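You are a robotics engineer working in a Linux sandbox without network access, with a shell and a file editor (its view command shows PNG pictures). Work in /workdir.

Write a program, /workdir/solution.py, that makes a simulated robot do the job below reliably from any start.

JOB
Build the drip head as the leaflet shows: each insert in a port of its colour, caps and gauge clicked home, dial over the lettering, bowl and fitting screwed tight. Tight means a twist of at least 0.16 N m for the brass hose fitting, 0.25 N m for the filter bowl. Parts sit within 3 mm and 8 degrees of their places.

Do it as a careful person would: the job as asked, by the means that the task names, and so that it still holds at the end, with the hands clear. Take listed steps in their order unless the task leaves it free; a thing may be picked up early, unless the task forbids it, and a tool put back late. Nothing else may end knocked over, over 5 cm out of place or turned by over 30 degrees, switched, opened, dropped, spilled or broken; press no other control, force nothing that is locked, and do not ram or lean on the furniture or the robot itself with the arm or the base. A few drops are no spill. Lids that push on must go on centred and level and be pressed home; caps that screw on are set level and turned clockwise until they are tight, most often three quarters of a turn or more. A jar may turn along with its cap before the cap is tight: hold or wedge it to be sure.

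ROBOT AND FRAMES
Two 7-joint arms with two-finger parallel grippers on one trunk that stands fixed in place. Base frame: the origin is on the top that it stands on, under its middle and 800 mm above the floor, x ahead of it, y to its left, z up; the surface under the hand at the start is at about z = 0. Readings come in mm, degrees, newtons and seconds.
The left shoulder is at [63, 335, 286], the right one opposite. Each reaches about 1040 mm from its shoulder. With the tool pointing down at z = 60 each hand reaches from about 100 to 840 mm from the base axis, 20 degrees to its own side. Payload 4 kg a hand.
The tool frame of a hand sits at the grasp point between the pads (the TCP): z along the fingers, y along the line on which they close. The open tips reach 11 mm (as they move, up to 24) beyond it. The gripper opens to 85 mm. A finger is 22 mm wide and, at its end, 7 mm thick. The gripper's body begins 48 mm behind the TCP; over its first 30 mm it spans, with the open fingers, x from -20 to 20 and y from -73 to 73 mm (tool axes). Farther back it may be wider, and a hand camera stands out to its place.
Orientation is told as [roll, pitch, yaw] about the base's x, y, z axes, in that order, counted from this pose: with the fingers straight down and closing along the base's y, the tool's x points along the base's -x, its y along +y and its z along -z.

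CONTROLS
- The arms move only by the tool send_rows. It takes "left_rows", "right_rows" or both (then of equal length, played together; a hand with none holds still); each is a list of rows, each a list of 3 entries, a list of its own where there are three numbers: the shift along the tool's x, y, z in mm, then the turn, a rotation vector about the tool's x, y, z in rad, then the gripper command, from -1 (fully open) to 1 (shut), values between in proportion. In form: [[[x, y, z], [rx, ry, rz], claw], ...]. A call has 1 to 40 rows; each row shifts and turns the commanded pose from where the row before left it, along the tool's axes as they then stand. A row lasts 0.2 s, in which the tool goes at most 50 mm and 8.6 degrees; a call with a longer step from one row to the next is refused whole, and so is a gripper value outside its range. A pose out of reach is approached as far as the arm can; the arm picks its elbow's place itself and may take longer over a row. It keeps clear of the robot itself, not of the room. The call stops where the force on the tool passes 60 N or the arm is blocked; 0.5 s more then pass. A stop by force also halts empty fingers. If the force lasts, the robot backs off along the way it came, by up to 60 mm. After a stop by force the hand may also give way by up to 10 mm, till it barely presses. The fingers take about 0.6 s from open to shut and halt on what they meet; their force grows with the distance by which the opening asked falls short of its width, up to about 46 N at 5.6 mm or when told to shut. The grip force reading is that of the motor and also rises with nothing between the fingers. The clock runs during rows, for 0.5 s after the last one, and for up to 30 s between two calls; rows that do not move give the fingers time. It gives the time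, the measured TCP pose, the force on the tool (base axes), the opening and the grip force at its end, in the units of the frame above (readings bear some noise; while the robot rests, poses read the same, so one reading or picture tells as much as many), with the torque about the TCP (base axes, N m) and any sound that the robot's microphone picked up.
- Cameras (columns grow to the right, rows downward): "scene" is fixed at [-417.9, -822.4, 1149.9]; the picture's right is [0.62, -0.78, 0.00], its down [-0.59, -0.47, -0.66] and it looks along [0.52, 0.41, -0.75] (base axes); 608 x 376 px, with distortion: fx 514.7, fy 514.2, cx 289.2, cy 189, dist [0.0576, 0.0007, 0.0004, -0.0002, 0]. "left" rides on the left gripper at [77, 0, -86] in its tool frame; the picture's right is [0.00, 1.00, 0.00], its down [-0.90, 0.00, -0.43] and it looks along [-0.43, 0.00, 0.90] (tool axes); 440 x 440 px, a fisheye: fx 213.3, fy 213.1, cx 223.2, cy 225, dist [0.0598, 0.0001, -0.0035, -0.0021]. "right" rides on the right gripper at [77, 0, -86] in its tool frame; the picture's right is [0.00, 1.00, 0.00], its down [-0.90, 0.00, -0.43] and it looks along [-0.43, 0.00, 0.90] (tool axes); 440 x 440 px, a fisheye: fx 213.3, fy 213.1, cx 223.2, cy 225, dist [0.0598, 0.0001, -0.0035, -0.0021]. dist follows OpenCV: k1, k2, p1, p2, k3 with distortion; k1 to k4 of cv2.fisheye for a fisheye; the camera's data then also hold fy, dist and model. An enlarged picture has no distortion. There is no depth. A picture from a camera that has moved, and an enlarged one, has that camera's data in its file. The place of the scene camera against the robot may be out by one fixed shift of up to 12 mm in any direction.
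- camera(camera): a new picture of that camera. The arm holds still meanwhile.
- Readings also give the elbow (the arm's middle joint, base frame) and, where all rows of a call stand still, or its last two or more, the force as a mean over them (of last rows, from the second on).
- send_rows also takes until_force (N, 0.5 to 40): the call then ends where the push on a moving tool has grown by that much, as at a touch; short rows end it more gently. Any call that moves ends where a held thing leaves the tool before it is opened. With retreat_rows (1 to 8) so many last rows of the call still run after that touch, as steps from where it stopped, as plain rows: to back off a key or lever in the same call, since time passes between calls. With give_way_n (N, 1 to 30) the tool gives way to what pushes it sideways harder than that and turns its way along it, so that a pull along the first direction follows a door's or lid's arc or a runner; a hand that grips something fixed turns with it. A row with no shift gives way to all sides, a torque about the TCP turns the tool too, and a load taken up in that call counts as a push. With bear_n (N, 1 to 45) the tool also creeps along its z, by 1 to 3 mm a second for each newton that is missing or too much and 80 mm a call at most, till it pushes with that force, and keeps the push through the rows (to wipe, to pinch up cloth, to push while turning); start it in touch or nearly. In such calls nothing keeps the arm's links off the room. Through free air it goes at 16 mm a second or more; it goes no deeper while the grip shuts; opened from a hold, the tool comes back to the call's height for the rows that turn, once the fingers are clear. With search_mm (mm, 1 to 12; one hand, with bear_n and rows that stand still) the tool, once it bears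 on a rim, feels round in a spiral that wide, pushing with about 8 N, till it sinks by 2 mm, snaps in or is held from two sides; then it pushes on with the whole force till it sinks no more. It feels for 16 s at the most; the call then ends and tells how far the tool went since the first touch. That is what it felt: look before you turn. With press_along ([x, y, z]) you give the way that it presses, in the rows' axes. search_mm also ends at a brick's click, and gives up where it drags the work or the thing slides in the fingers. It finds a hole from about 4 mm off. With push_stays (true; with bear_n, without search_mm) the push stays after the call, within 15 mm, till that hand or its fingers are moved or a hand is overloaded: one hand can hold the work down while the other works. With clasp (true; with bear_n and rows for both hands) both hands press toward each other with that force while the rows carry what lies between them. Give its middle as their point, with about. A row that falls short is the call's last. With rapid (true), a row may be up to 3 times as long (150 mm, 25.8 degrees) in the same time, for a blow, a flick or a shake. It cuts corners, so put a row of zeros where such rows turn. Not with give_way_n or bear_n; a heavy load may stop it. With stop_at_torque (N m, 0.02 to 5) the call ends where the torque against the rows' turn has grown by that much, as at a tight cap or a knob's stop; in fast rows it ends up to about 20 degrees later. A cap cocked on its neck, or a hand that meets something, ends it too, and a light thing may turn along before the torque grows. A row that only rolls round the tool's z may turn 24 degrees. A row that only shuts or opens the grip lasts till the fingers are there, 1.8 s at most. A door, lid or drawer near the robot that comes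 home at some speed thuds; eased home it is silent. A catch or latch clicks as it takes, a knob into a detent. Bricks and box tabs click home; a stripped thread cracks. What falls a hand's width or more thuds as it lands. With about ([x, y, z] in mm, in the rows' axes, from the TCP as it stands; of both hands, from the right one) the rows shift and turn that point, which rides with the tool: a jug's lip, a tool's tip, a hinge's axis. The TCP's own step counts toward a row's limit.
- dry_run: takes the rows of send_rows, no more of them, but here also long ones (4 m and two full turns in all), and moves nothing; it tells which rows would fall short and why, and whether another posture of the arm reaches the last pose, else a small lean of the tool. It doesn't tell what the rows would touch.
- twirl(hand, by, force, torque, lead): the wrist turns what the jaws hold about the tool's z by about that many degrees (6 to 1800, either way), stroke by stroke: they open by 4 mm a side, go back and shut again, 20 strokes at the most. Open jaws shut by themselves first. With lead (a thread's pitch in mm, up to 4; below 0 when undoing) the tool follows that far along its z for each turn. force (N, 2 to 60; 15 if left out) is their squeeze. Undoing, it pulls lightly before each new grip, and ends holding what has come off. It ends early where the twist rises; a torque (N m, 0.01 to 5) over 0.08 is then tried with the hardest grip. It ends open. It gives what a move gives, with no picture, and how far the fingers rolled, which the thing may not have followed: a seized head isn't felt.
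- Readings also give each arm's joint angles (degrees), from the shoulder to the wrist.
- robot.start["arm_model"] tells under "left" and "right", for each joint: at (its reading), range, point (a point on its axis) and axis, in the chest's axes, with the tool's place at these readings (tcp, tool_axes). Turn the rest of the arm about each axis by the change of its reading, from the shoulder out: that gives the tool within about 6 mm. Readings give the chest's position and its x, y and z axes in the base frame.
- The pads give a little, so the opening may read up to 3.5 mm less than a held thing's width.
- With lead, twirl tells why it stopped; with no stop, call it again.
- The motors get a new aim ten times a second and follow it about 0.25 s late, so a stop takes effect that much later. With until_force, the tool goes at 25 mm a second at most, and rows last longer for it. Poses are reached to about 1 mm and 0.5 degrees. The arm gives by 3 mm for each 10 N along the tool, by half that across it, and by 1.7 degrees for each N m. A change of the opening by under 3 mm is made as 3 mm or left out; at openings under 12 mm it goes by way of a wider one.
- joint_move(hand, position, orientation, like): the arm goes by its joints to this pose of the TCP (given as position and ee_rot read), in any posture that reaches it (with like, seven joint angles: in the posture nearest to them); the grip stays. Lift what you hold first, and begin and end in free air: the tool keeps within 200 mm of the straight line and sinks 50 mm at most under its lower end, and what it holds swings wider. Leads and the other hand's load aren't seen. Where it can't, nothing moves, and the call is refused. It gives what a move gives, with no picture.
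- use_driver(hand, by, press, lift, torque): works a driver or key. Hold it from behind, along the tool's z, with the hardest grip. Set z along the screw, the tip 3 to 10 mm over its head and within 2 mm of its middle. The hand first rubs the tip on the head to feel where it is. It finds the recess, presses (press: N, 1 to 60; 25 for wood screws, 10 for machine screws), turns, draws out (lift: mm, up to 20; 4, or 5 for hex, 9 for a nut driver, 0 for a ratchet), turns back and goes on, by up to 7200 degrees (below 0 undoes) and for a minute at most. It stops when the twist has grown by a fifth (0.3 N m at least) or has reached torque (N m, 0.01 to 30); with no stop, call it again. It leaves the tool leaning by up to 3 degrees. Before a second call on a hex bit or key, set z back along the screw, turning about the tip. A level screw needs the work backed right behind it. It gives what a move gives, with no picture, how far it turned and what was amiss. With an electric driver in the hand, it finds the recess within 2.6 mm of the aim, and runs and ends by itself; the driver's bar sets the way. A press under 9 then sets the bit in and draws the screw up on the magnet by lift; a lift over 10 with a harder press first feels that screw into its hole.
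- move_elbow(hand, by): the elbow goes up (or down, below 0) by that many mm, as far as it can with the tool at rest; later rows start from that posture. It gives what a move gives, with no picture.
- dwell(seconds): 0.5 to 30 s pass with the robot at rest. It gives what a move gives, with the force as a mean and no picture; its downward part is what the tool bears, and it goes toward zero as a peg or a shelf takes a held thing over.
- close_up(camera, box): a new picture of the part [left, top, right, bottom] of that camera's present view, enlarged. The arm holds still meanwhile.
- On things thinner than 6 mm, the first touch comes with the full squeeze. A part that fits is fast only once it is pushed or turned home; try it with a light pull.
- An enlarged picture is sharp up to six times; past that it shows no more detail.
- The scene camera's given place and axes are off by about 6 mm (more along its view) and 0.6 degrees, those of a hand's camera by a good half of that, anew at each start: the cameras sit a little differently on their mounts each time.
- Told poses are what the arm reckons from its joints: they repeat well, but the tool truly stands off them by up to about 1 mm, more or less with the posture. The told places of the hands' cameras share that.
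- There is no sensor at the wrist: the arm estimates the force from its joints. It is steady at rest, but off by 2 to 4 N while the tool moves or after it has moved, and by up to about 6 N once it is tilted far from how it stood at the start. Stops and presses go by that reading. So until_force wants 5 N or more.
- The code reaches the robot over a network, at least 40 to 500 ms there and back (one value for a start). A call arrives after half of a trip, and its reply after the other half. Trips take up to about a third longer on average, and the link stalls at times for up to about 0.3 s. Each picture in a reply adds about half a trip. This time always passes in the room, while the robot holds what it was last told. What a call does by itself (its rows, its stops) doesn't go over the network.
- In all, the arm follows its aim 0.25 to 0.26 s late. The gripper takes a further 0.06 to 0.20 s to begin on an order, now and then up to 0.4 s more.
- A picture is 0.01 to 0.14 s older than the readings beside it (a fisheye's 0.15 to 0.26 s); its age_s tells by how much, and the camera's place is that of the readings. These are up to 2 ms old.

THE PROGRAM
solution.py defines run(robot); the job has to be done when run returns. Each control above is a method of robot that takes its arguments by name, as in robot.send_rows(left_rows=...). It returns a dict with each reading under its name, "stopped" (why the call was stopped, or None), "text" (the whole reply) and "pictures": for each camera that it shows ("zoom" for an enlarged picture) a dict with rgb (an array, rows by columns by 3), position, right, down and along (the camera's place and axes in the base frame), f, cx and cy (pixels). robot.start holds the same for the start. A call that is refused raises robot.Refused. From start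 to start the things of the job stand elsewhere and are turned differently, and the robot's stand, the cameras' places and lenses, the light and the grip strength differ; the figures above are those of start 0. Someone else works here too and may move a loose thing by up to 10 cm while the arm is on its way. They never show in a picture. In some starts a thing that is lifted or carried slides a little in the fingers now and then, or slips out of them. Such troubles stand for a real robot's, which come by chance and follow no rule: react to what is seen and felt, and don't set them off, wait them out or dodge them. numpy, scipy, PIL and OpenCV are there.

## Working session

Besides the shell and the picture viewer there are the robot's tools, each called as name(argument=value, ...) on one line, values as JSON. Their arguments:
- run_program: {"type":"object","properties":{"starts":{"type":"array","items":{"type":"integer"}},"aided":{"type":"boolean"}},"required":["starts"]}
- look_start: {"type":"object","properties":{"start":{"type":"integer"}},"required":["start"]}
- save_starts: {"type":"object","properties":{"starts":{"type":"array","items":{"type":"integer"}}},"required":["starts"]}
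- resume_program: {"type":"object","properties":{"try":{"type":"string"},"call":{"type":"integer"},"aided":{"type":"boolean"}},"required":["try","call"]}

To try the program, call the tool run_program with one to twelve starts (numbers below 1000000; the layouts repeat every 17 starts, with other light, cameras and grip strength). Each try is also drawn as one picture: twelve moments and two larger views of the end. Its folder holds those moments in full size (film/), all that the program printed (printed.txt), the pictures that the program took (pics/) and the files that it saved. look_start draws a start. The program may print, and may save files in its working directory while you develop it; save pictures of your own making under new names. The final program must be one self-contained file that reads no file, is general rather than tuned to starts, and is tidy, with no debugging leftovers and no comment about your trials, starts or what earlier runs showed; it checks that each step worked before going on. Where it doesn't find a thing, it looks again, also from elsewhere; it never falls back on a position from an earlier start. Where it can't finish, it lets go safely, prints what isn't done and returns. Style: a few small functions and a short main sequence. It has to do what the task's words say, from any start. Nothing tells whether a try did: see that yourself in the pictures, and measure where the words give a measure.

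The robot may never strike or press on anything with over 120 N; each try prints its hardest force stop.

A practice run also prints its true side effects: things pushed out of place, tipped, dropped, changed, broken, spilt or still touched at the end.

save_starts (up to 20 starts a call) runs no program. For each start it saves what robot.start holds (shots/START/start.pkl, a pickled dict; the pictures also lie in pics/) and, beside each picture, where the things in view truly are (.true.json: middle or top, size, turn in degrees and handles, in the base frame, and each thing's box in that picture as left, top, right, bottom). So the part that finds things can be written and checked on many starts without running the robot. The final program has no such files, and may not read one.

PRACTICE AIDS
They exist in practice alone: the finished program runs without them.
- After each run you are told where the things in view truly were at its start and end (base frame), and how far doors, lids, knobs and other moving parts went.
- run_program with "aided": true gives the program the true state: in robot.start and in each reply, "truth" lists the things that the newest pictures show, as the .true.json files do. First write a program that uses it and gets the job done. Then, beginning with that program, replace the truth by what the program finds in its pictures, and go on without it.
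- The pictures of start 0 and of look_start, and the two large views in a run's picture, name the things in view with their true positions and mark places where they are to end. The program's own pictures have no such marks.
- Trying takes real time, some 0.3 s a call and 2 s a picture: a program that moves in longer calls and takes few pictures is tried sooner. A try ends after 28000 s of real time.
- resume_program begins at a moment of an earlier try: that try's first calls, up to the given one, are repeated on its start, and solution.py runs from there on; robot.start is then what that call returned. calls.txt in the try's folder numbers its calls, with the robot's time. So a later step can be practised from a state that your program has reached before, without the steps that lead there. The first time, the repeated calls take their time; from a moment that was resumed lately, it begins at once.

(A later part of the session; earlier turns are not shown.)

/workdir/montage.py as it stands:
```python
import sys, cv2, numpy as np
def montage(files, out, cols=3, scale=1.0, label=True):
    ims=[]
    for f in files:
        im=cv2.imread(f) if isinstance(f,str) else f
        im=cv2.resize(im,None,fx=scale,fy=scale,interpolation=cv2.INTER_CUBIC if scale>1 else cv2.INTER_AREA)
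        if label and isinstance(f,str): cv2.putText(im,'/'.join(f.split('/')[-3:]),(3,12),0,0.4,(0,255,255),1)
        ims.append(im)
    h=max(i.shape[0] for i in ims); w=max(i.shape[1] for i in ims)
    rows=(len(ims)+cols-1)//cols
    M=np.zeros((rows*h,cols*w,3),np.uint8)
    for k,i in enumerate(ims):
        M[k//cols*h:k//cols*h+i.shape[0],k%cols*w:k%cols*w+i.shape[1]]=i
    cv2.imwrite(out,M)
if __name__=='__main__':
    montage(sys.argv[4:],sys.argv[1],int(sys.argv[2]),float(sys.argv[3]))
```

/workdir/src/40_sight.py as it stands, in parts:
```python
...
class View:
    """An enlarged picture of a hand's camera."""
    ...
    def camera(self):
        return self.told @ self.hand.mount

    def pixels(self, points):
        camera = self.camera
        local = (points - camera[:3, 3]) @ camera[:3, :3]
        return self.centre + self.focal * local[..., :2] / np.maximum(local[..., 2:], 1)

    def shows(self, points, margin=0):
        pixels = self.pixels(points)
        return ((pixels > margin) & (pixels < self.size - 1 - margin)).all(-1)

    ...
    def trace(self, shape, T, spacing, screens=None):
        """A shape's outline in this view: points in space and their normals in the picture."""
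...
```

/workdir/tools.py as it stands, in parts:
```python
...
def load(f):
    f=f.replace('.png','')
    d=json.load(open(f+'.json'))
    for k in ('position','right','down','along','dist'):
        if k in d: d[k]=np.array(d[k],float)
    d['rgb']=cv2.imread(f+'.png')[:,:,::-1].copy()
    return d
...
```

```bash
cd /workdir
cat > offl.py <<'E'
import pickle,glob,sys,numpy as np,cv2,types
from montage import montage
def lib():
    g={}
    exec(compile(''.join(open(f).read() for f in sorted(glob.glob('/workdir/src/[1-8]*.py'))),'lib','exec'),g)
    return g
def data(s):
    return pickle.load(open(sorted(glob.glob(f'/workdir/runs/*_start{s}/data.pkl'))[-1],'rb'))
class FakeHand:
    def __init__(s,side): s.side=side; s.mount=np.eye(4)
    def read(s,n): return s.opening
def views(d,View):
    H={s:FakeHand(s) for s in ('left','right')}; out=[]
    for v in d['views']:
        h=H[v['side']]; h.pose=v['pose']; h.opening=v['opening']
        w=View(v['pic'],h); w.tag=v['tag']; w.tool=v['pose']; w.truth=v['truth']; out.append(w)
    return H,out
def draw(view,items,scale=1,img=None):
    im=cv2.resize(view.rgb[:,:,::-1].astype(np.uint8),None,fx=scale,fy=scale,interpolation=cv2.INTER_CUBIC) if img is None else img
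    for shape,T,col in items:
        p,n=view.trace(shape,T,2.0/scale,[])
        for u in view.pixels(p): cv2.circle(im,(int(round((u[0]+.5)*scale-.5)),int(round((u[1]+.5)*scale-.5))),0,col,-1)
    return im
E
python3 - <<'E'
from offl import *
d=data(6)
print([(v['tag'][:6],round(v['pic']['f']),v['joints'][6]) for v in d['views']])
montage([v['pic']['rgb'][:,:,::-1].copy() for v in d['views']],'v/a.png',7,0.5)
E
```

```text
[('survey', 495, np.float64(-115.3)), ('survey', 495, np.float64(-115.3)), ('survey', 495, np.float64(-108.8)), ('survey', 495, np.float64(-108.8)), ('survey', 496, np.float64(-84.2)), ('survey', 495, np.float64(-84.2)), ('survey', 496, np.float64(-60.3)), ('survey', 495, np.float64(-60.3)), ('survey', 502, np.float64(-42.3)), ('survey', 497, np.float64(-42.3)), ('survey', 502, np.float64(-31.0)), ('survey', 496, np.float64(-31.0)), ('survey', 498, np.float64(-148.7)), ('survey', 498, np.float64(-148.7)), ('survey', 495, np.float64(-123.4)), ('survey', 498, np.float64(-123.4)), ('survey', 495, np.float64(-94.9)), ('survey', 498, np.float64(-94.9)), ('survey', 496, np.float64(-62.9)), ('survey', 495, np.float64(-62.9)), ('calib', 404, np.float64(-138.4)), ('calib', 393, np.float64(-52.9)), ('calib', 399, np.float64(33.4)), ('calib', 395, np.float64(120.8)), ('calib', 394, np.float64(-137.6)), ('calib', 406, np.float64(-48.7)), ('calib', 393, np.float64(40.1)), ('calib', 402, np.float64(126.2)), ('near i', 1191, np.float64(-173.1)), ('near i', 1138, np.float64(52.2)), ('near i', 1176, np.float64(-23.5)), ('near i', 1231, np.float64(-95.8))]
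```

View /workdir/v/a.png

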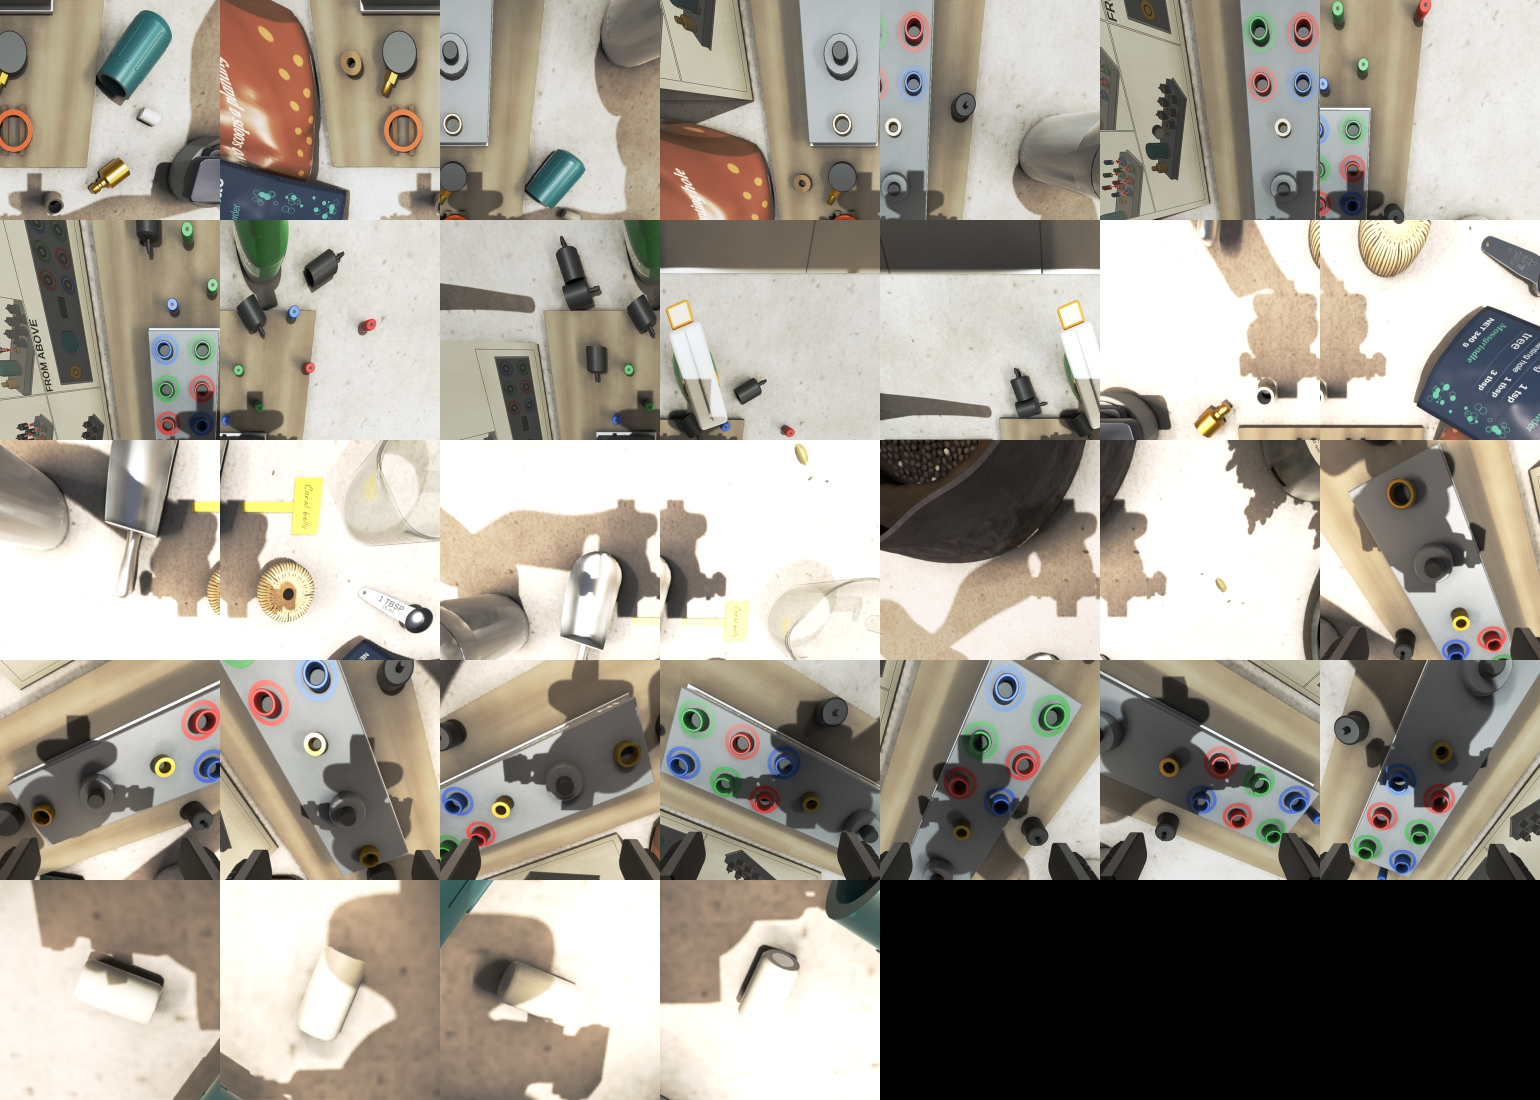

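```bash
cd /workdir && python3 - <<'E'
from offl import *
d=data(6)
montage([v['pic']['rgb'][:,:,::-1].copy() for v in d['views'][-4:]+d['views'][:2]],'v/a.png',3,1)
print([ (t['name'],t['centre'],t['size'],t['yaw'],t['tilt']) for t in d['truth'] if 'cap' not in t['name'] and 'insert' not in t['name']])
E
```

```text
[('inlet strainer', [101.0, -75.0, 8.0], [16.0, 16.0, 28.0], 68.0, 90), ('orange seal', [298.0, -55.0, 24.0], [54.0, 54.0, 6.0], -90.0, 0), ('filter screen', [236.0, 48.0, 25.0], [27.0, 27.0, 50.0], -160.0, 0), ('brass hose fitting', [152.0, 11.0, 17.0], [34.0, 34.0, 58.0], 130.0, 90)]
```

View /workdir/v/a.png

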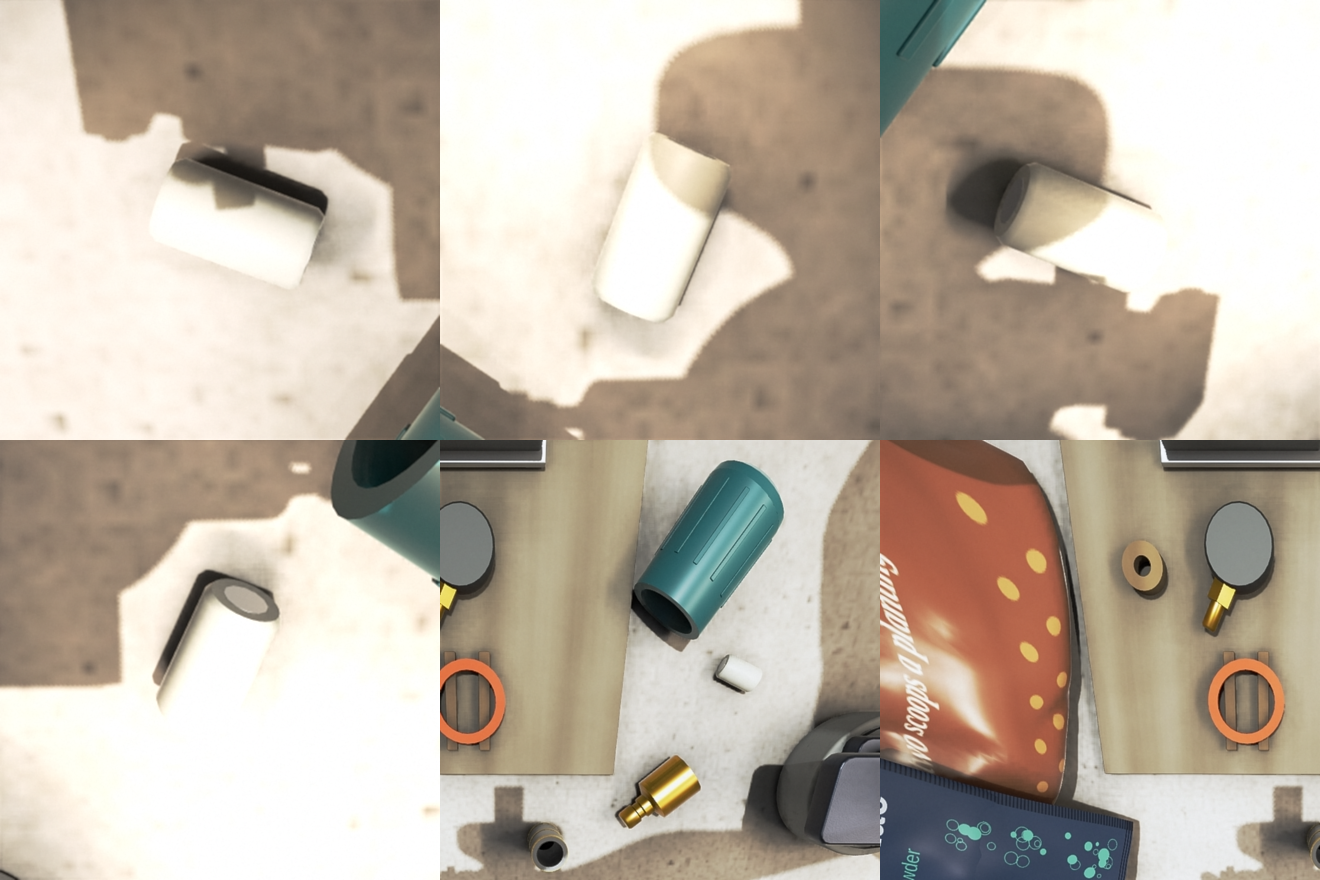

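```bash
cd /workdir && python3 - <<'E'
from offl import *
g=lib(); d=data(6); H,V=views(d,g['View'])
for v in V[-4:]:
    print(v.camera[:3,3].round(), v.camera[:3,:2].T.round(2).tolist())
    for a in (0,):
        print([ (n,v.pixels(np.array([101,-75,8.])+14*np.array(u)).round()) for n,u in (('+x',(1,0,0)),('+y',(0,1,0)),('c',(0,0,0)))])
print([len(v.truth) for v in V])
E
```

```text
[152.   0. 216.] [[1.0, -0.0, 0.0], [-0.0, -0.9, 0.43]]
[('+x', array([312., 224.])), ('+y', array([228., 151.])), ('c', array([236., 225.]))]
[ 75. -76. 216.] [[0.0, 1.0, -0.0], [0.9, -0.0, 0.43]]
[('+x', array([216., 309.])), ('+y', array([296., 227.])), ('c', array([216., 227.]))]
[ 150. -151.  216.] [[-1.0, 0.0, -0.0], [0.0, 0.9, 0.43]]
[('+x', array([124., 226.])), ('+y', array([192., 294.])), ('c', array([199., 226.]))]
[227. -76. 216.] [[-0.0, -1.0, -0.0], [-0.9, 0.0, 0.43]]
[('+x', array([217., 155.])), ('+y', array([146., 218.])), ('c', array([217., 218.]))]
[16, 16, 16, 16, 16, 16, 16, 16, 16, 16, 16, 16, 16, 16, 16, 16, 16, 16, 16, 16, 16, 16, 16, 16, 16, 16, 16, 16, 16, 16, 16, 16]
```

run_program(starts=[0,1,2,3,4,5,7,8], aided=true)

```text
start 0: the program ran to its end; ended at 118 s after 78 calls; force stops 0; side effects: none; picture: runs/025_start0/film.png
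truly, at the start (base frame, mm): red flow insert middle [249.0, -427.0, 27.0], turned -33.0 degrees; green flow insert middle [190.0, -524.0, 14.0], turned -43.0 degrees; blue flow insert middle [400.0, -368.0, 27.0], turned 155.0 degrees; blue flow insert middle [288.0, -469.0, 27.0], turned -151.0 degrees; red flow insert middle [213.0, -480.0, 27.0], turned 80.0 degrees; green flow insert middle [379.0, -540.0, 7.0], turned -179.0 degrees; inlet strainer middle [244.0, 93.0, 27.0], turned -161.0 degrees; orange seal middle [298.0, 145.0, 24.0], turned -90.0 degrees; filter screen middle [203.0, -18.0, 38.0], turned -13.0 degrees; barbed cap middle [108.0, -423.0, 14.0], turned 23.0 degrees; barbed cap middle [205.0, -243.0, 37.0], turned -90.0 degrees; barbed cap middle [256.0, -386.0, 27.0], turned -13.0 degrees; barbed cap middle [181.0, -563.0, 14.0], turned 58.0 degrees; barbed cap middle [165.0, -466.0, 15.0], turned -102.0 degrees; barbed cap middle [141.0, -515.0, 14.0], turned 8.0 degrees; brass hose fitting middle [167.0, 206.0, 17.0], turned -72.0 degrees
truly, at the end (base frame, mm): red flow insert middle [249.0, -427.0, 27.0], turned -33.0 degrees; green flow insert middle [190.0, -524.0, 14.0], turned -43.0 degrees; blue flow insert middle [400.0, -368.0, 27.0], turned 155.0 degrees; blue flow insert middle [288.0, -469.0, 27.0], turned -151.0 degrees; red flow insert middle [213.0, -480.0, 27.0], turned 80.0 degrees; green flow insert middle [379.0, -540.0, 7.0], turned -179.0 degrees; inlet strainer middle [244.0, 93.0, 27.0], turned -161.0 degrees; orange seal middle [298.0, 145.0, 24.0], turned -90.0 degrees; filter screen middle [203.0, -18.0, 38.0], turned -13.0 degrees; barbed cap middle [108.0, -423.0, 14.0], turned 23.0 degrees; barbed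 cap middle [205.0, -243.0, 37.0], turned -90.0 degrees; barbed cap middle [256.0, -386.0, 27.0], turned -13.0 degrees; barbed cap middle [181.0, -563.0, 14.0], turned 58.0 degrees; barbed cap middle [165.0, -466.0, 15.0], turned -102.0 degrees; barbed cap middle [141.0, -515.0, 14.0], turned 8.0 degrees; brass hose fitting middle [167.0, 206.0, 17.0], turned -72.0 degrees

start 1: the program ran to its end; ended at 122 s after 80 calls; force stops 0; side effects: none; picture: runs/025_start1/film.png
truly, at the start (base frame, mm): red flow insert middle [381.0, -336.0, 27.0], turned -70.0 degrees; green flow insert middle [169.0, -462.0, 14.0], turned 89.0 degrees; blue flow insert middle [384.0, -243.0, 27.0], turned -1.0 degrees; blue flow insert middle [339.0, -283.0, 27.0], turned 105.0 degrees; red flow insert middle [162.0, -356.0, 14.0], turned 18.0 degrees; green flow insert middle [393.0, -449.0, 14.0], turned 45.0 degrees; inlet strainer middle [194.0, 198.0, 27.0], turned 96.0 degrees; orange seal middle [298.0, 245.0, 24.0], turned -90.0 degrees; filter screen middle [240.0, 193.0, 38.0], turned 25.0 degrees; barbed cap middle [241.0, 264.0, 27.0], turned 17.0 degrees; barbed cap middle [129.0, 146.0, 14.0], turned 30.0 degrees; barbed cap middle [150.0, -414.0, 14.0], turned -37.0 degrees; barbed cap middle [210.0, -360.0, 27.0], turned 43.0 degrees; barbed cap middle [286.0, -323.0, 27.0], turned 86.0 degrees; barbed cap middle [341.0, -339.0, 27.0], turned 99.0 degrees; brass hose fitting middle [214.0, 332.0, 17.0], turned 10.0 degrees
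truly, at the end (base frame, mm): red flow insert middle [381.0, -336.0, 27.0], turned -70.0 degrees; green flow insert middle [169.0, -462.0, 14.0], turned 89.0 degrees; blue flow insert middle [384.0, -243.0, 27.0], turned -1.0 degrees; blue flow insert middle [339.0, -283.0, 27.0], turned 105.0 degrees; red flow insert middle [162.0, -356.0, 14.0], turned 18.0 degrees; green flow insert middle [393.0, -449.0, 14.0], turned 45.0 degrees; inlet strainer middle [194.0, 198.0, 27.0], turned 96.0 degrees; orange seal middle [298.0, 245.0, 24.0], turned -90.0 degrees; filter screen middle [240.0, 193.0, 38.0], turned 25.0 degrees; barbed cap middle [241.0, 264.0, 27.0], turned 17.0 degrees; barbed cap middle [129.0, 146.0, 14.0], turned 30.0 degrees; barbed cap middle [150.0, -414.0, 14.0], turned -37.0 degrees; barbed cap middle [210.0, -360.0, 27.0], turned 43.0 degrees; barbed cap middle [286.0, -323.0, 27.0], turned 86.0 degrees; barbed cap middle [341.0, -339.0, 27.0], turned 99.0 degrees; brass hose fitting middle [214.0, 332.0, 17.0], turned 10.0 degrees

start 2: the program ran to its end; ended at 120 s after 78 calls; force stops 0; side effects: none; picture: runs/025_start2/film.png
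truly, at the start (base frame, mm): red flow insert middle [356.0, -737.0, 14.0], turned -43.0 degrees; green flow insert middle [271.0, -565.0, 27.0], turned 117.0 degrees; blue flow insert middle [210.0, -674.0, 27.0], turned -128.0 degrees; blue flow insert middle [176.0, -671.0, 14.0], turned -89.0 degrees; red flow insert middle [321.0, -566.0, 27.0], turned -88.0 degrees; green flow insert middle [395.0, -608.0, 27.0], turned 40.0 degrees; inlet strainer middle [257.0, 43.0, 14.0], turned 179.0 degrees; orange seal middle [298.0, -55.0, 24.0], turned -90.0 degrees; filter screen middle [217.0, -237.0, 38.0], turned 4.0 degrees; barbed cap middle [278.0, -634.0, 27.0], turned 32.0 degrees; barbed cap middle [152.0, -708.0, 14.0], turned 12.0 degrees; barbed cap middle [234.0, -576.0, 27.0], turned 29.0 degrees; barbed cap middle [115.0, -660.0, 14.0], turned -84.0 degrees; barbed cap middle [223.0, -331.0, 27.0], turned -9.0 degrees; barbed cap middle [188.0, -755.0, 14.0], turned 107.0 degrees; brass hose fitting middle [205.0, -20.0, 30.0], turned 51.0 degrees
truly, at the end (base frame, mm): red flow insert middle [356.0, -737.0, 14.0], turned -43.0 degrees; green flow insert middle [271.0, -565.0, 27.0], turned 117.0 degrees; blue flow insert middle [210.0, -674.0, 27.0], turned -128.0 degrees; blue flow insert middle [176.0, -671.0, 14.0], turned -89.0 degrees; red flow insert middle [321.0, -566.0, 27.0], turned -88.0 degrees; green flow insert middle [395.0, -608.0, 27.0], turned 40.0 degrees; inlet strainer middle [257.0, 43.0, 14.0], turned 179.0 degrees; orange seal middle [298.0, -55.0, 24.0], turned -90.0 degrees; filter screen middle [217.0, -237.0, 38.0], turned 4.0 degrees; barbed cap middle [278.0, -634.0, 27.0], turned 32.0 degrees; barbed cap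 middle [152.0, -708.0, 14.0], turned 12.0 degrees; barbed cap middle [234.0, -576.0, 27.0], turned 29.0 degrees; barbed cap middle [115.0, -660.0, 14.0], turned -84.0 degrees; barbed cap middle [223.0, -331.0, 27.0], turned -9.0 degrees; barbed cap middle [188.0, -755.0, 14.0], turned 107.0 degrees; brass hose fitting middle [205.0, -20.0, 30.0], turned 51.0 degrees

start 3: the program ran to its end; ended at 111 s after 78 calls; force stops 0; side effects: none; picture: runs/025_start3/film.png
truly, at the start (base frame, mm): red flow insert middle [365.0, -389.0, 27.0], turned -118.0 degrees; green flow insert middle [283.0, -378.0, 27.0], turned 28.0 degrees; blue flow insert middle [332.0, -402.0, 27.0], turned 69.0 degrees; blue flow insert middle [131.0, -394.0, 14.0], turned 2.0 degrees; red flow insert middle [381.0, -444.0, 27.0], turned -59.0 degrees; green flow insert middle [385.0, -521.0, 14.0], turned 133.0 degrees; inlet strainer middle [125.0, 24.0, 14.0], turned -50.0 degrees; orange seal middle [298.0, 145.0, 24.0], turned -90.0 degrees; filter screen middle [205.0, 94.0, 38.0], turned -46.0 degrees; barbed cap middle [229.0, -372.0, 27.0], turned 14.0 degrees; barbed cap middle [205.0, -243.0, 37.0], turned -90.0 degrees; barbed cap middle [283.0, -417.0, 27.0], turned 179.0 degrees; barbed cap middle [178.0, -564.0, 14.0], turned 152.0 degrees; barbed cap middle [128.0, -457.0, 14.0], turned 33.0 degrees; barbed cap middle [261.0, -483.0, 27.0], turned -114.0 degrees; brass hose fitting middle [246.0, 232.0, 17.0], turned 22.0 degrees
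truly, at the end (base frame, mm): red flow insert middle [365.0, -389.0, 27.0], turned -118.0 degrees; green flow insert middle [283.0, -378.0, 27.0], turned 28.0 degrees; blue flow insert middle [332.0, -402.0, 27.0], turned 69.0 degrees; blue flow insert middle [131.0, -394.0, 14.0], turned 2.0 degrees; red flow insert middle [381.0, -444.0, 27.0], turned -59.0 degrees; green flow insert middle [385.0, -521.0, 14.0], turned 133.0 degrees; inlet strainer middle [125.0, 24.0, 14.0], turned -50.0 degrees; orange seal middle [298.0, 145.0, 24.0], turned -90.0 degrees; filter screen middle [205.0, 94.0, 38.0], turned -46.0 degrees; barbed cap middle [229.0, -372.0, 27.0], turned 14.0 degrees; barbed cap middle [205.0, -243.0, 37.0], turned -90.0 degrees; barbed cap middle [283.0, -417.0, 27.0], turned 179.0 degrees; barbed cap middle [178.0, -564.0, 14.0], turned 152.0 degrees; barbed cap middle [128.0, -457.0, 14.0], turned 33.0 degrees; barbed cap middle [261.0, -483.0, 27.0], turned -114.0 degrees; brass hose fitting middle [246.0, 232.0, 17.0], turned 22.0 degrees

start 4: the program ran to its end; ended at 113 s after 78 calls; force stops 0; side effects: none; picture: runs/025_start4/film.png
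truly, at the start (base frame, mm): red flow insert middle [278.0, -411.0, 27.0], turned -24.0 degrees; green flow insert middle [397.0, -422.0, 27.0], turned 6.0 degrees; blue flow insert middle [350.0, -575.0, 14.0], turned 114.0 degrees; blue flow insert middle [200.0, -463.0, 27.0], turned 109.0 degrees; red flow insert middle [193.0, -562.0, 14.0], turned 104.0 degrees; green flow insert middle [312.0, -405.0, 27.0], turned 66.0 degrees; inlet strainer middle [137.0, 24.0, 14.0], turned 117.0 degrees; orange seal middle [298.0, 145.0, 24.0], turned -90.0 degrees; filter screen middle [211.0, 56.0, 38.0], turned -10.0 degrees; barbed cap middle [138.0, 83.0, 14.0], turned -139.0 degrees; barbed cap middle [388.0, -323.0, 27.0], turned 49.0 degrees; barbed cap middle [144.0, -552.0, 14.0], turned -86.0 degrees; barbed cap middle [312.0, -453.0, 27.0], turned -52.0 degrees; barbed cap middle [367.0, -535.0, 14.0], turned 7.0 degrees; barbed cap middle [114.0, -400.0, 14.0], turned -3.0 degrees; brass hose fitting middle [192.0, 292.0, 17.0], turned -100.0 degrees
truly, at the end (base frame, mm): red flow insert middle [278.0, -411.0, 27.0], turned -24.0 degrees; green flow insert middle [397.0, -422.0, 27.0], turned 6.0 degrees; blue flow insert middle [350.0, -575.0, 14.0], turned 114.0 degrees; blue flow insert middle [200.0, -463.0, 27.0], turned 109.0 degrees; red flow insert middle [193.0, -562.0, 14.0], turned 104.0 degrees; green flow insert middle [312.0, -405.0, 27.0], turned 66.0 degrees; inlet strainer middle [137.0, 24.0, 14.0], turned 117.0 degrees; orange seal middle [298.0, 145.0, 24.0], turned -90.0 degrees; filter screen middle [211.0, 56.0, 38.0], turned -10.0 degrees; barbed cap middle [138.0, 83.0, 14.0], turned -139.0 degrees; barbed cap middle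 [388.0, -323.0, 27.0], turned 49.0 degrees; barbed cap middle [144.0, -552.0, 14.0], turned -86.0 degrees; barbed cap middle [312.0, -453.0, 27.0], turned -52.0 degrees; barbed cap middle [367.0, -535.0, 14.0], turned 7.0 degrees; barbed cap middle [114.0, -400.0, 14.0], turned -3.0 degrees; brass hose fitting middle [192.0, 292.0, 17.0], turned -100.0 degrees

start 5: the program ran to its end; ended at 140 s after 78 calls; force stops 0; side effects: none; picture: runs/025_start5/film.png
truly, at the start (base frame, mm): red flow insert middle [134.0, -617.0, 14.0], turned -71.0 degrees; green flow insert middle [388.0, -427.0, 27.0], turned 130.0 degrees; blue flow insert middle [278.0, -601.0, 27.0], turned 155.0 degrees; blue flow insert middle [301.0, -457.0, 27.0], turned -89.0 degrees; red flow insert middle [175.0, -648.0, 14.0], turned 69.0 degrees; green flow insert middle [293.0, -549.0, 27.0], turned 76.0 degrees; inlet strainer middle [245.0, -53.0, 27.0], turned 76.0 degrees; orange seal middle [298.0, 45.0, 24.0], turned -90.0 degrees; filter screen middle [172.0, -16.0, 25.0], turned 63.0 degrees; barbed cap middle [216.0, -556.0, 27.0], turned 79.0 degrees; barbed cap middle [205.0, -343.0, 37.0], turned -90.0 degrees; barbed cap middle [108.0, -558.0, 14.0], turned 84.0 degrees; barbed cap middle [366.0, -539.0, 27.0], turned 132.0 degrees; barbed cap middle [164.0, -568.0, 14.0], turned -40.0 degrees; barbed cap middle [344.0, -622.0, 15.0], turned -160.0 degrees; brass hose fitting middle [121.0, 64.0, 17.0], turned 159.0 degrees
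truly, at the end (base frame, mm): red flow insert middle [134.0, -617.0, 14.0], turned -71.0 degrees; green flow insert middle [388.0, -427.0, 27.0], turned 130.0 degrees; blue flow insert middle [278.0, -601.0, 27.0], turned 155.0 degrees; blue flow insert middle [301.0, -457.0, 27.0], turned -89.0 degrees; red flow insert middle [175.0, -648.0, 14.0], turned 69.0 degrees; green flow insert middle [293.0, -549.0, 27.0], turned 76.0 degrees; inlet strainer middle [245.0, -53.0, 27.0], turned 76.0 degrees; orange seal middle [298.0, 45.0, 24.0], turned -90.0 degrees; filter screen middle [172.0, -16.0, 25.0], turned 63.0 degrees; barbed cap middle [216.0, -556.0, 27.0], turned 79.0 degrees; barbed cap middle [205.0, -343.0, 37.0], turned -90.0 degrees; barbed cap middle [108.0, -558.0, 14.0], turned 84.0 degrees; barbed cap middle [366.0, -539.0, 27.0], turned 132.0 degrees; barbed cap middle [164.0, -568.0, 14.0], turned -40.0 degrees; barbed cap middle [344.0, -622.0, 15.0], turned -160.0 degrees; brass hose fitting middle [121.0, 64.0, 17.0], turned 159.0 degrees

start 7: the program ran to its end; ended at 125 s after 80 calls; force stops 0; side effects: none; picture: runs/025_start7/film.png
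truly, at the start (base frame, mm): red flow insert middle [358.0, -353.0, 14.0], turned -83.0 degrees; green flow insert middle [373.0, -207.0, 27.0], turned -169.0 degrees; blue flow insert middle [178.0, -344.0, 14.0], turned -147.0 degrees; blue flow insert middle [359.0, -326.0, 14.0], turned -95.0 degrees; red flow insert middle [217.0, -207.0, 27.0], turned -48.0 degrees; green flow insert middle [364.0, -170.0, 27.0], turned 37.0 degrees; inlet strainer middle [256.0, 259.0, 27.0], turned 33.0 degrees; orange seal middle [298.0, 345.0, 24.0], turned -90.0 degrees; filter screen middle [151.0, 259.0, 25.0], turned -36.0 degrees; barbed cap middle [205.0, 15.0, 37.0], turned -90.0 degrees; barbed cap middle [207.0, 151.0, 27.0], turned -24.0 degrees; barbed cap middle [308.0, -217.0, 27.0], turned -12.0 degrees; barbed cap middle [248.0, -261.0, 27.0], turned 11.0 degrees; barbed cap middle [130.0, -254.0, 14.0], turned -163.0 degrees; barbed cap middle [387.0, -251.0, 27.0], turned -23.0 degrees; brass hose fitting middle [147.0, 430.0, 17.0], turned 150.0 degrees
truly, at the end (base frame, mm): red flow insert middle [358.0, -353.0, 14.0], turned -83.0 degrees; green flow insert middle [373.0, -207.0, 27.0], turned -169.0 degrees; blue flow insert middle [178.0, -344.0, 14.0], turned -147.0 degrees; blue flow insert middle [359.0, -326.0, 14.0], turned -95.0 degrees; red flow insert middle [217.0, -207.0, 27.0], turned -48.0 degrees; green flow insert middle [364.0, -170.0, 27.0], turned 37.0 degrees; inlet strainer middle [256.0, 259.0, 27.0], turned 33.0 degrees; orange seal middle [298.0, 345.0, 24.0], turned -90.0 degrees; filter screen middle [151.0, 259.0, 25.0], turned -36.0 degrees; barbed cap middle [205.0, 15.0, 37.0], turned -90.0 degrees; barbed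 cap middle [207.0, 151.0, 27.0], turned -24.0 degrees; barbed cap middle [308.0, -217.0, 27.0], turned -12.0 degrees; barbed cap middle [248.0, -261.0, 27.0], turned 11.0 degrees; barbed cap middle [130.0, -254.0, 14.0], turned -163.0 degrees; barbed cap middle [387.0, -251.0, 27.0], turned -23.0 degrees; brass hose fitting middle [147.0, 430.0, 17.0], turned 150.0 degrees

start 8: the program ran to its end; ended at 133 s after 78 calls; force stops 0; side effects: none; picture: runs/025_start8/film.png
truly, at the start (base frame, mm): red flow insert middle [362.0, -494.0, 27.0], turned -155.0 degrees; green flow insert middle [270.0, -577.0, 27.0], turned -8.0 degrees; blue flow insert middle [246.0, -473.0, 27.0], turned 78.0 degrees; blue flow insert middle [224.0, -536.0, 27.0], turned 69.0 degrees; red flow insert middle [377.0, -650.0, 14.0], turned 154.0 degrees; green flow insert middle [295.0, -481.0, 27.0], turned 162.0 degrees; inlet strainer middle [119.0, 21.0, 14.0], turned 69.0 degrees; orange seal middle [298.0, 45.0, 24.0], turned -90.0 degrees; filter screen middle [120.0, -22.0, 25.0], turned 149.0 degrees; barbed cap middle [213.0, -113.0, 27.0], turned 151.0 degrees; barbed cap middle [127.0, -573.0, 14.0], turned -126.0 degrees; barbed cap middle [295.0, -519.0, 27.0], turned 164.0 degrees; barbed cap middle [133.0, -635.0, 14.0], turned 139.0 degrees; barbed cap middle [153.0, -519.0, 14.0], turned 173.0 degrees; barbed cap middle [370.0, -602.0, 27.0], turned -138.0 degrees; brass hose fitting middle [207.0, 78.0, 30.0], turned 152.0 degrees
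truly, at the end (base frame, mm): red flow insert middle [362.0, -494.0, 27.0], turned -155.0 degrees; green flow insert middle [270.0, -577.0, 27.0], turned -8.0 degrees; blue flow insert middle [246.0, -473.0, 27.0], turned 78.0 degrees; blue flow insert middle [224.0, -536.0, 27.0], turned 69.0 degrees; red flow insert middle [377.0, -650.0, 14.0], turned 154.0 degrees; green flow insert middle [295.0, -481.0, 27.0], turned 162.0 degrees; inlet strainer middle [119.0, 21.0, 14.0], turned 69.0 degrees; orange seal middle [298.0, 45.0, 24.0], turned -90.0 degrees; filter screen middle [120.0, -22.0, 25.0], turned 149.0 degrees; barbed cap middle [213.0, -113.0, 27.0], turned 151.0 degrees; barbed cap middle [127.0, -573.0, 14.0], turned -126.0 degrees; barbed cap middle [295.0, -519.0, 27.0], turned 164.0 degrees; barbed cap middle [133.0, -635.0, 14.0], turned 139.0 degrees; barbed cap middle [153.0, -519.0, 14.0], turned 173.0 degrees; barbed cap middle [370.0, -602.0, 27.0], turned -138.0 degrees; brass hose fitting middle [207.0, 78.0, 30.0], turned 152.0 degrees
```

```bash
cd /workdir && python3 - <<'E'
from offl import *
g=lib(); import collections
S=collections.defaultdict(list); crops=collections.defaultdict(list)
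for s in range(9):
    d=data(s); H,V=views(d,g['View'])
    for t in d['truth']:
        c=np.array(t['centre'])
        if 'seal' in t['name']: c=c+[0,23.5,3]
        for v in V[:20]:
            if v.shows(c[None],12)[0]:
                u=v.pixels(c[None])[0].round().astype(int)
                if 'seal' in t['name']:
                    p=v.rgb[u[1]-7:u[1]+8,u[0]-7:u[0]+8].reshape(-1,3); rgb=p[((p[:,0]-p[:,2])/p.sum(1)).argmax()]
                else: rgb=np.median(v.rgb[u[1]-2:u[1]+3,u[0]-2:u[0]+3].reshape(-1,3),0)
                hsv=cv2.cvtColor(np.float32(rgb[None,None]/255),cv2.COLOR_RGB2HSV)[0,0]
                S[t['name']].append(hsv)
                if v.shows(c[None],40)[0]: crops[t['name']].append(v.rgb[u[1]-40:u[1]+40,u[0]-40:u[0]+40,::-1].astype(np.uint8))
for k,a in S.items():
    a=np.array(a); 
    if 'red' in k or 'seal' in k: a[:,0]=(a[:,0]+180)%360-180
    print(k,len(a),[np.percentile(a[:,i],[0,10,50,90,100]).round(2 if i else 0).tolist() for i in range(3)])
montage(crops['inlet strainer'][:18]+crops['filter screen'][:18]+crops['barbed cap'][:18]+crops['brass hose fitting'][:9],'v/a.png',9,2)
E
```

```text
red flow insert 32 [[-6.0, -0.0, 2.0, 5.0, 7.0], [0.17, 0.37, 0.55, 0.67, 0.74], [0.2, 0.31, 0.76, 0.88, 1.0]]
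green flow insert 45 [[107.0, 119.0, 127.0, 137.0, 146.0], [0.21, 0.23, 0.44, 0.53, 0.59], [0.21, 0.25, 0.55, 0.86, 0.89]]
blue flow insert 38 [[211.0, 215.0, 222.0, 228.0, 229.0], [0.22, 0.31, 0.51, 0.59, 0.69], [0.21, 0.32, 0.68, 0.88, 0.95]]
inlet strainer 17 [[30.0, 54.0, 180.0, 225.0, 228.0], [0.0, 0.01, 0.05, 0.09, 0.09], [0.36, 0.44, 0.78, 0.96, 1.0]]
orange seal 26 [[0.0, 0.0, 15.0, 20.0, 22.0], [0.69, 0.74, 0.98, 1.0, 1.0], [0.02, 0.03, 0.11, 0.85, 1.0]]
filter screen 12 [[0.0, 0.0, 35.0, 198.0, 240.0], [0.0, 0.0, 0.15, 0.94, 1.0], [0.0, 0.0, 0.11, 0.32, 0.4]]
barbed cap 106 [[0.0, 30.0, 145.0, 222.0, 340.0], [0.0, 0.01, 0.04, 0.07, 0.2], [0.1, 0.18, 0.31, 0.42, 0.5]]
brass hose fitting 14 [[35.0, 36.0, 44.0, 57.0, 60.0], [0.03, 0.25, 0.72, 0.83, 0.9], [0.2, 0.26, 0.46, 0.89, 1.0]]
```

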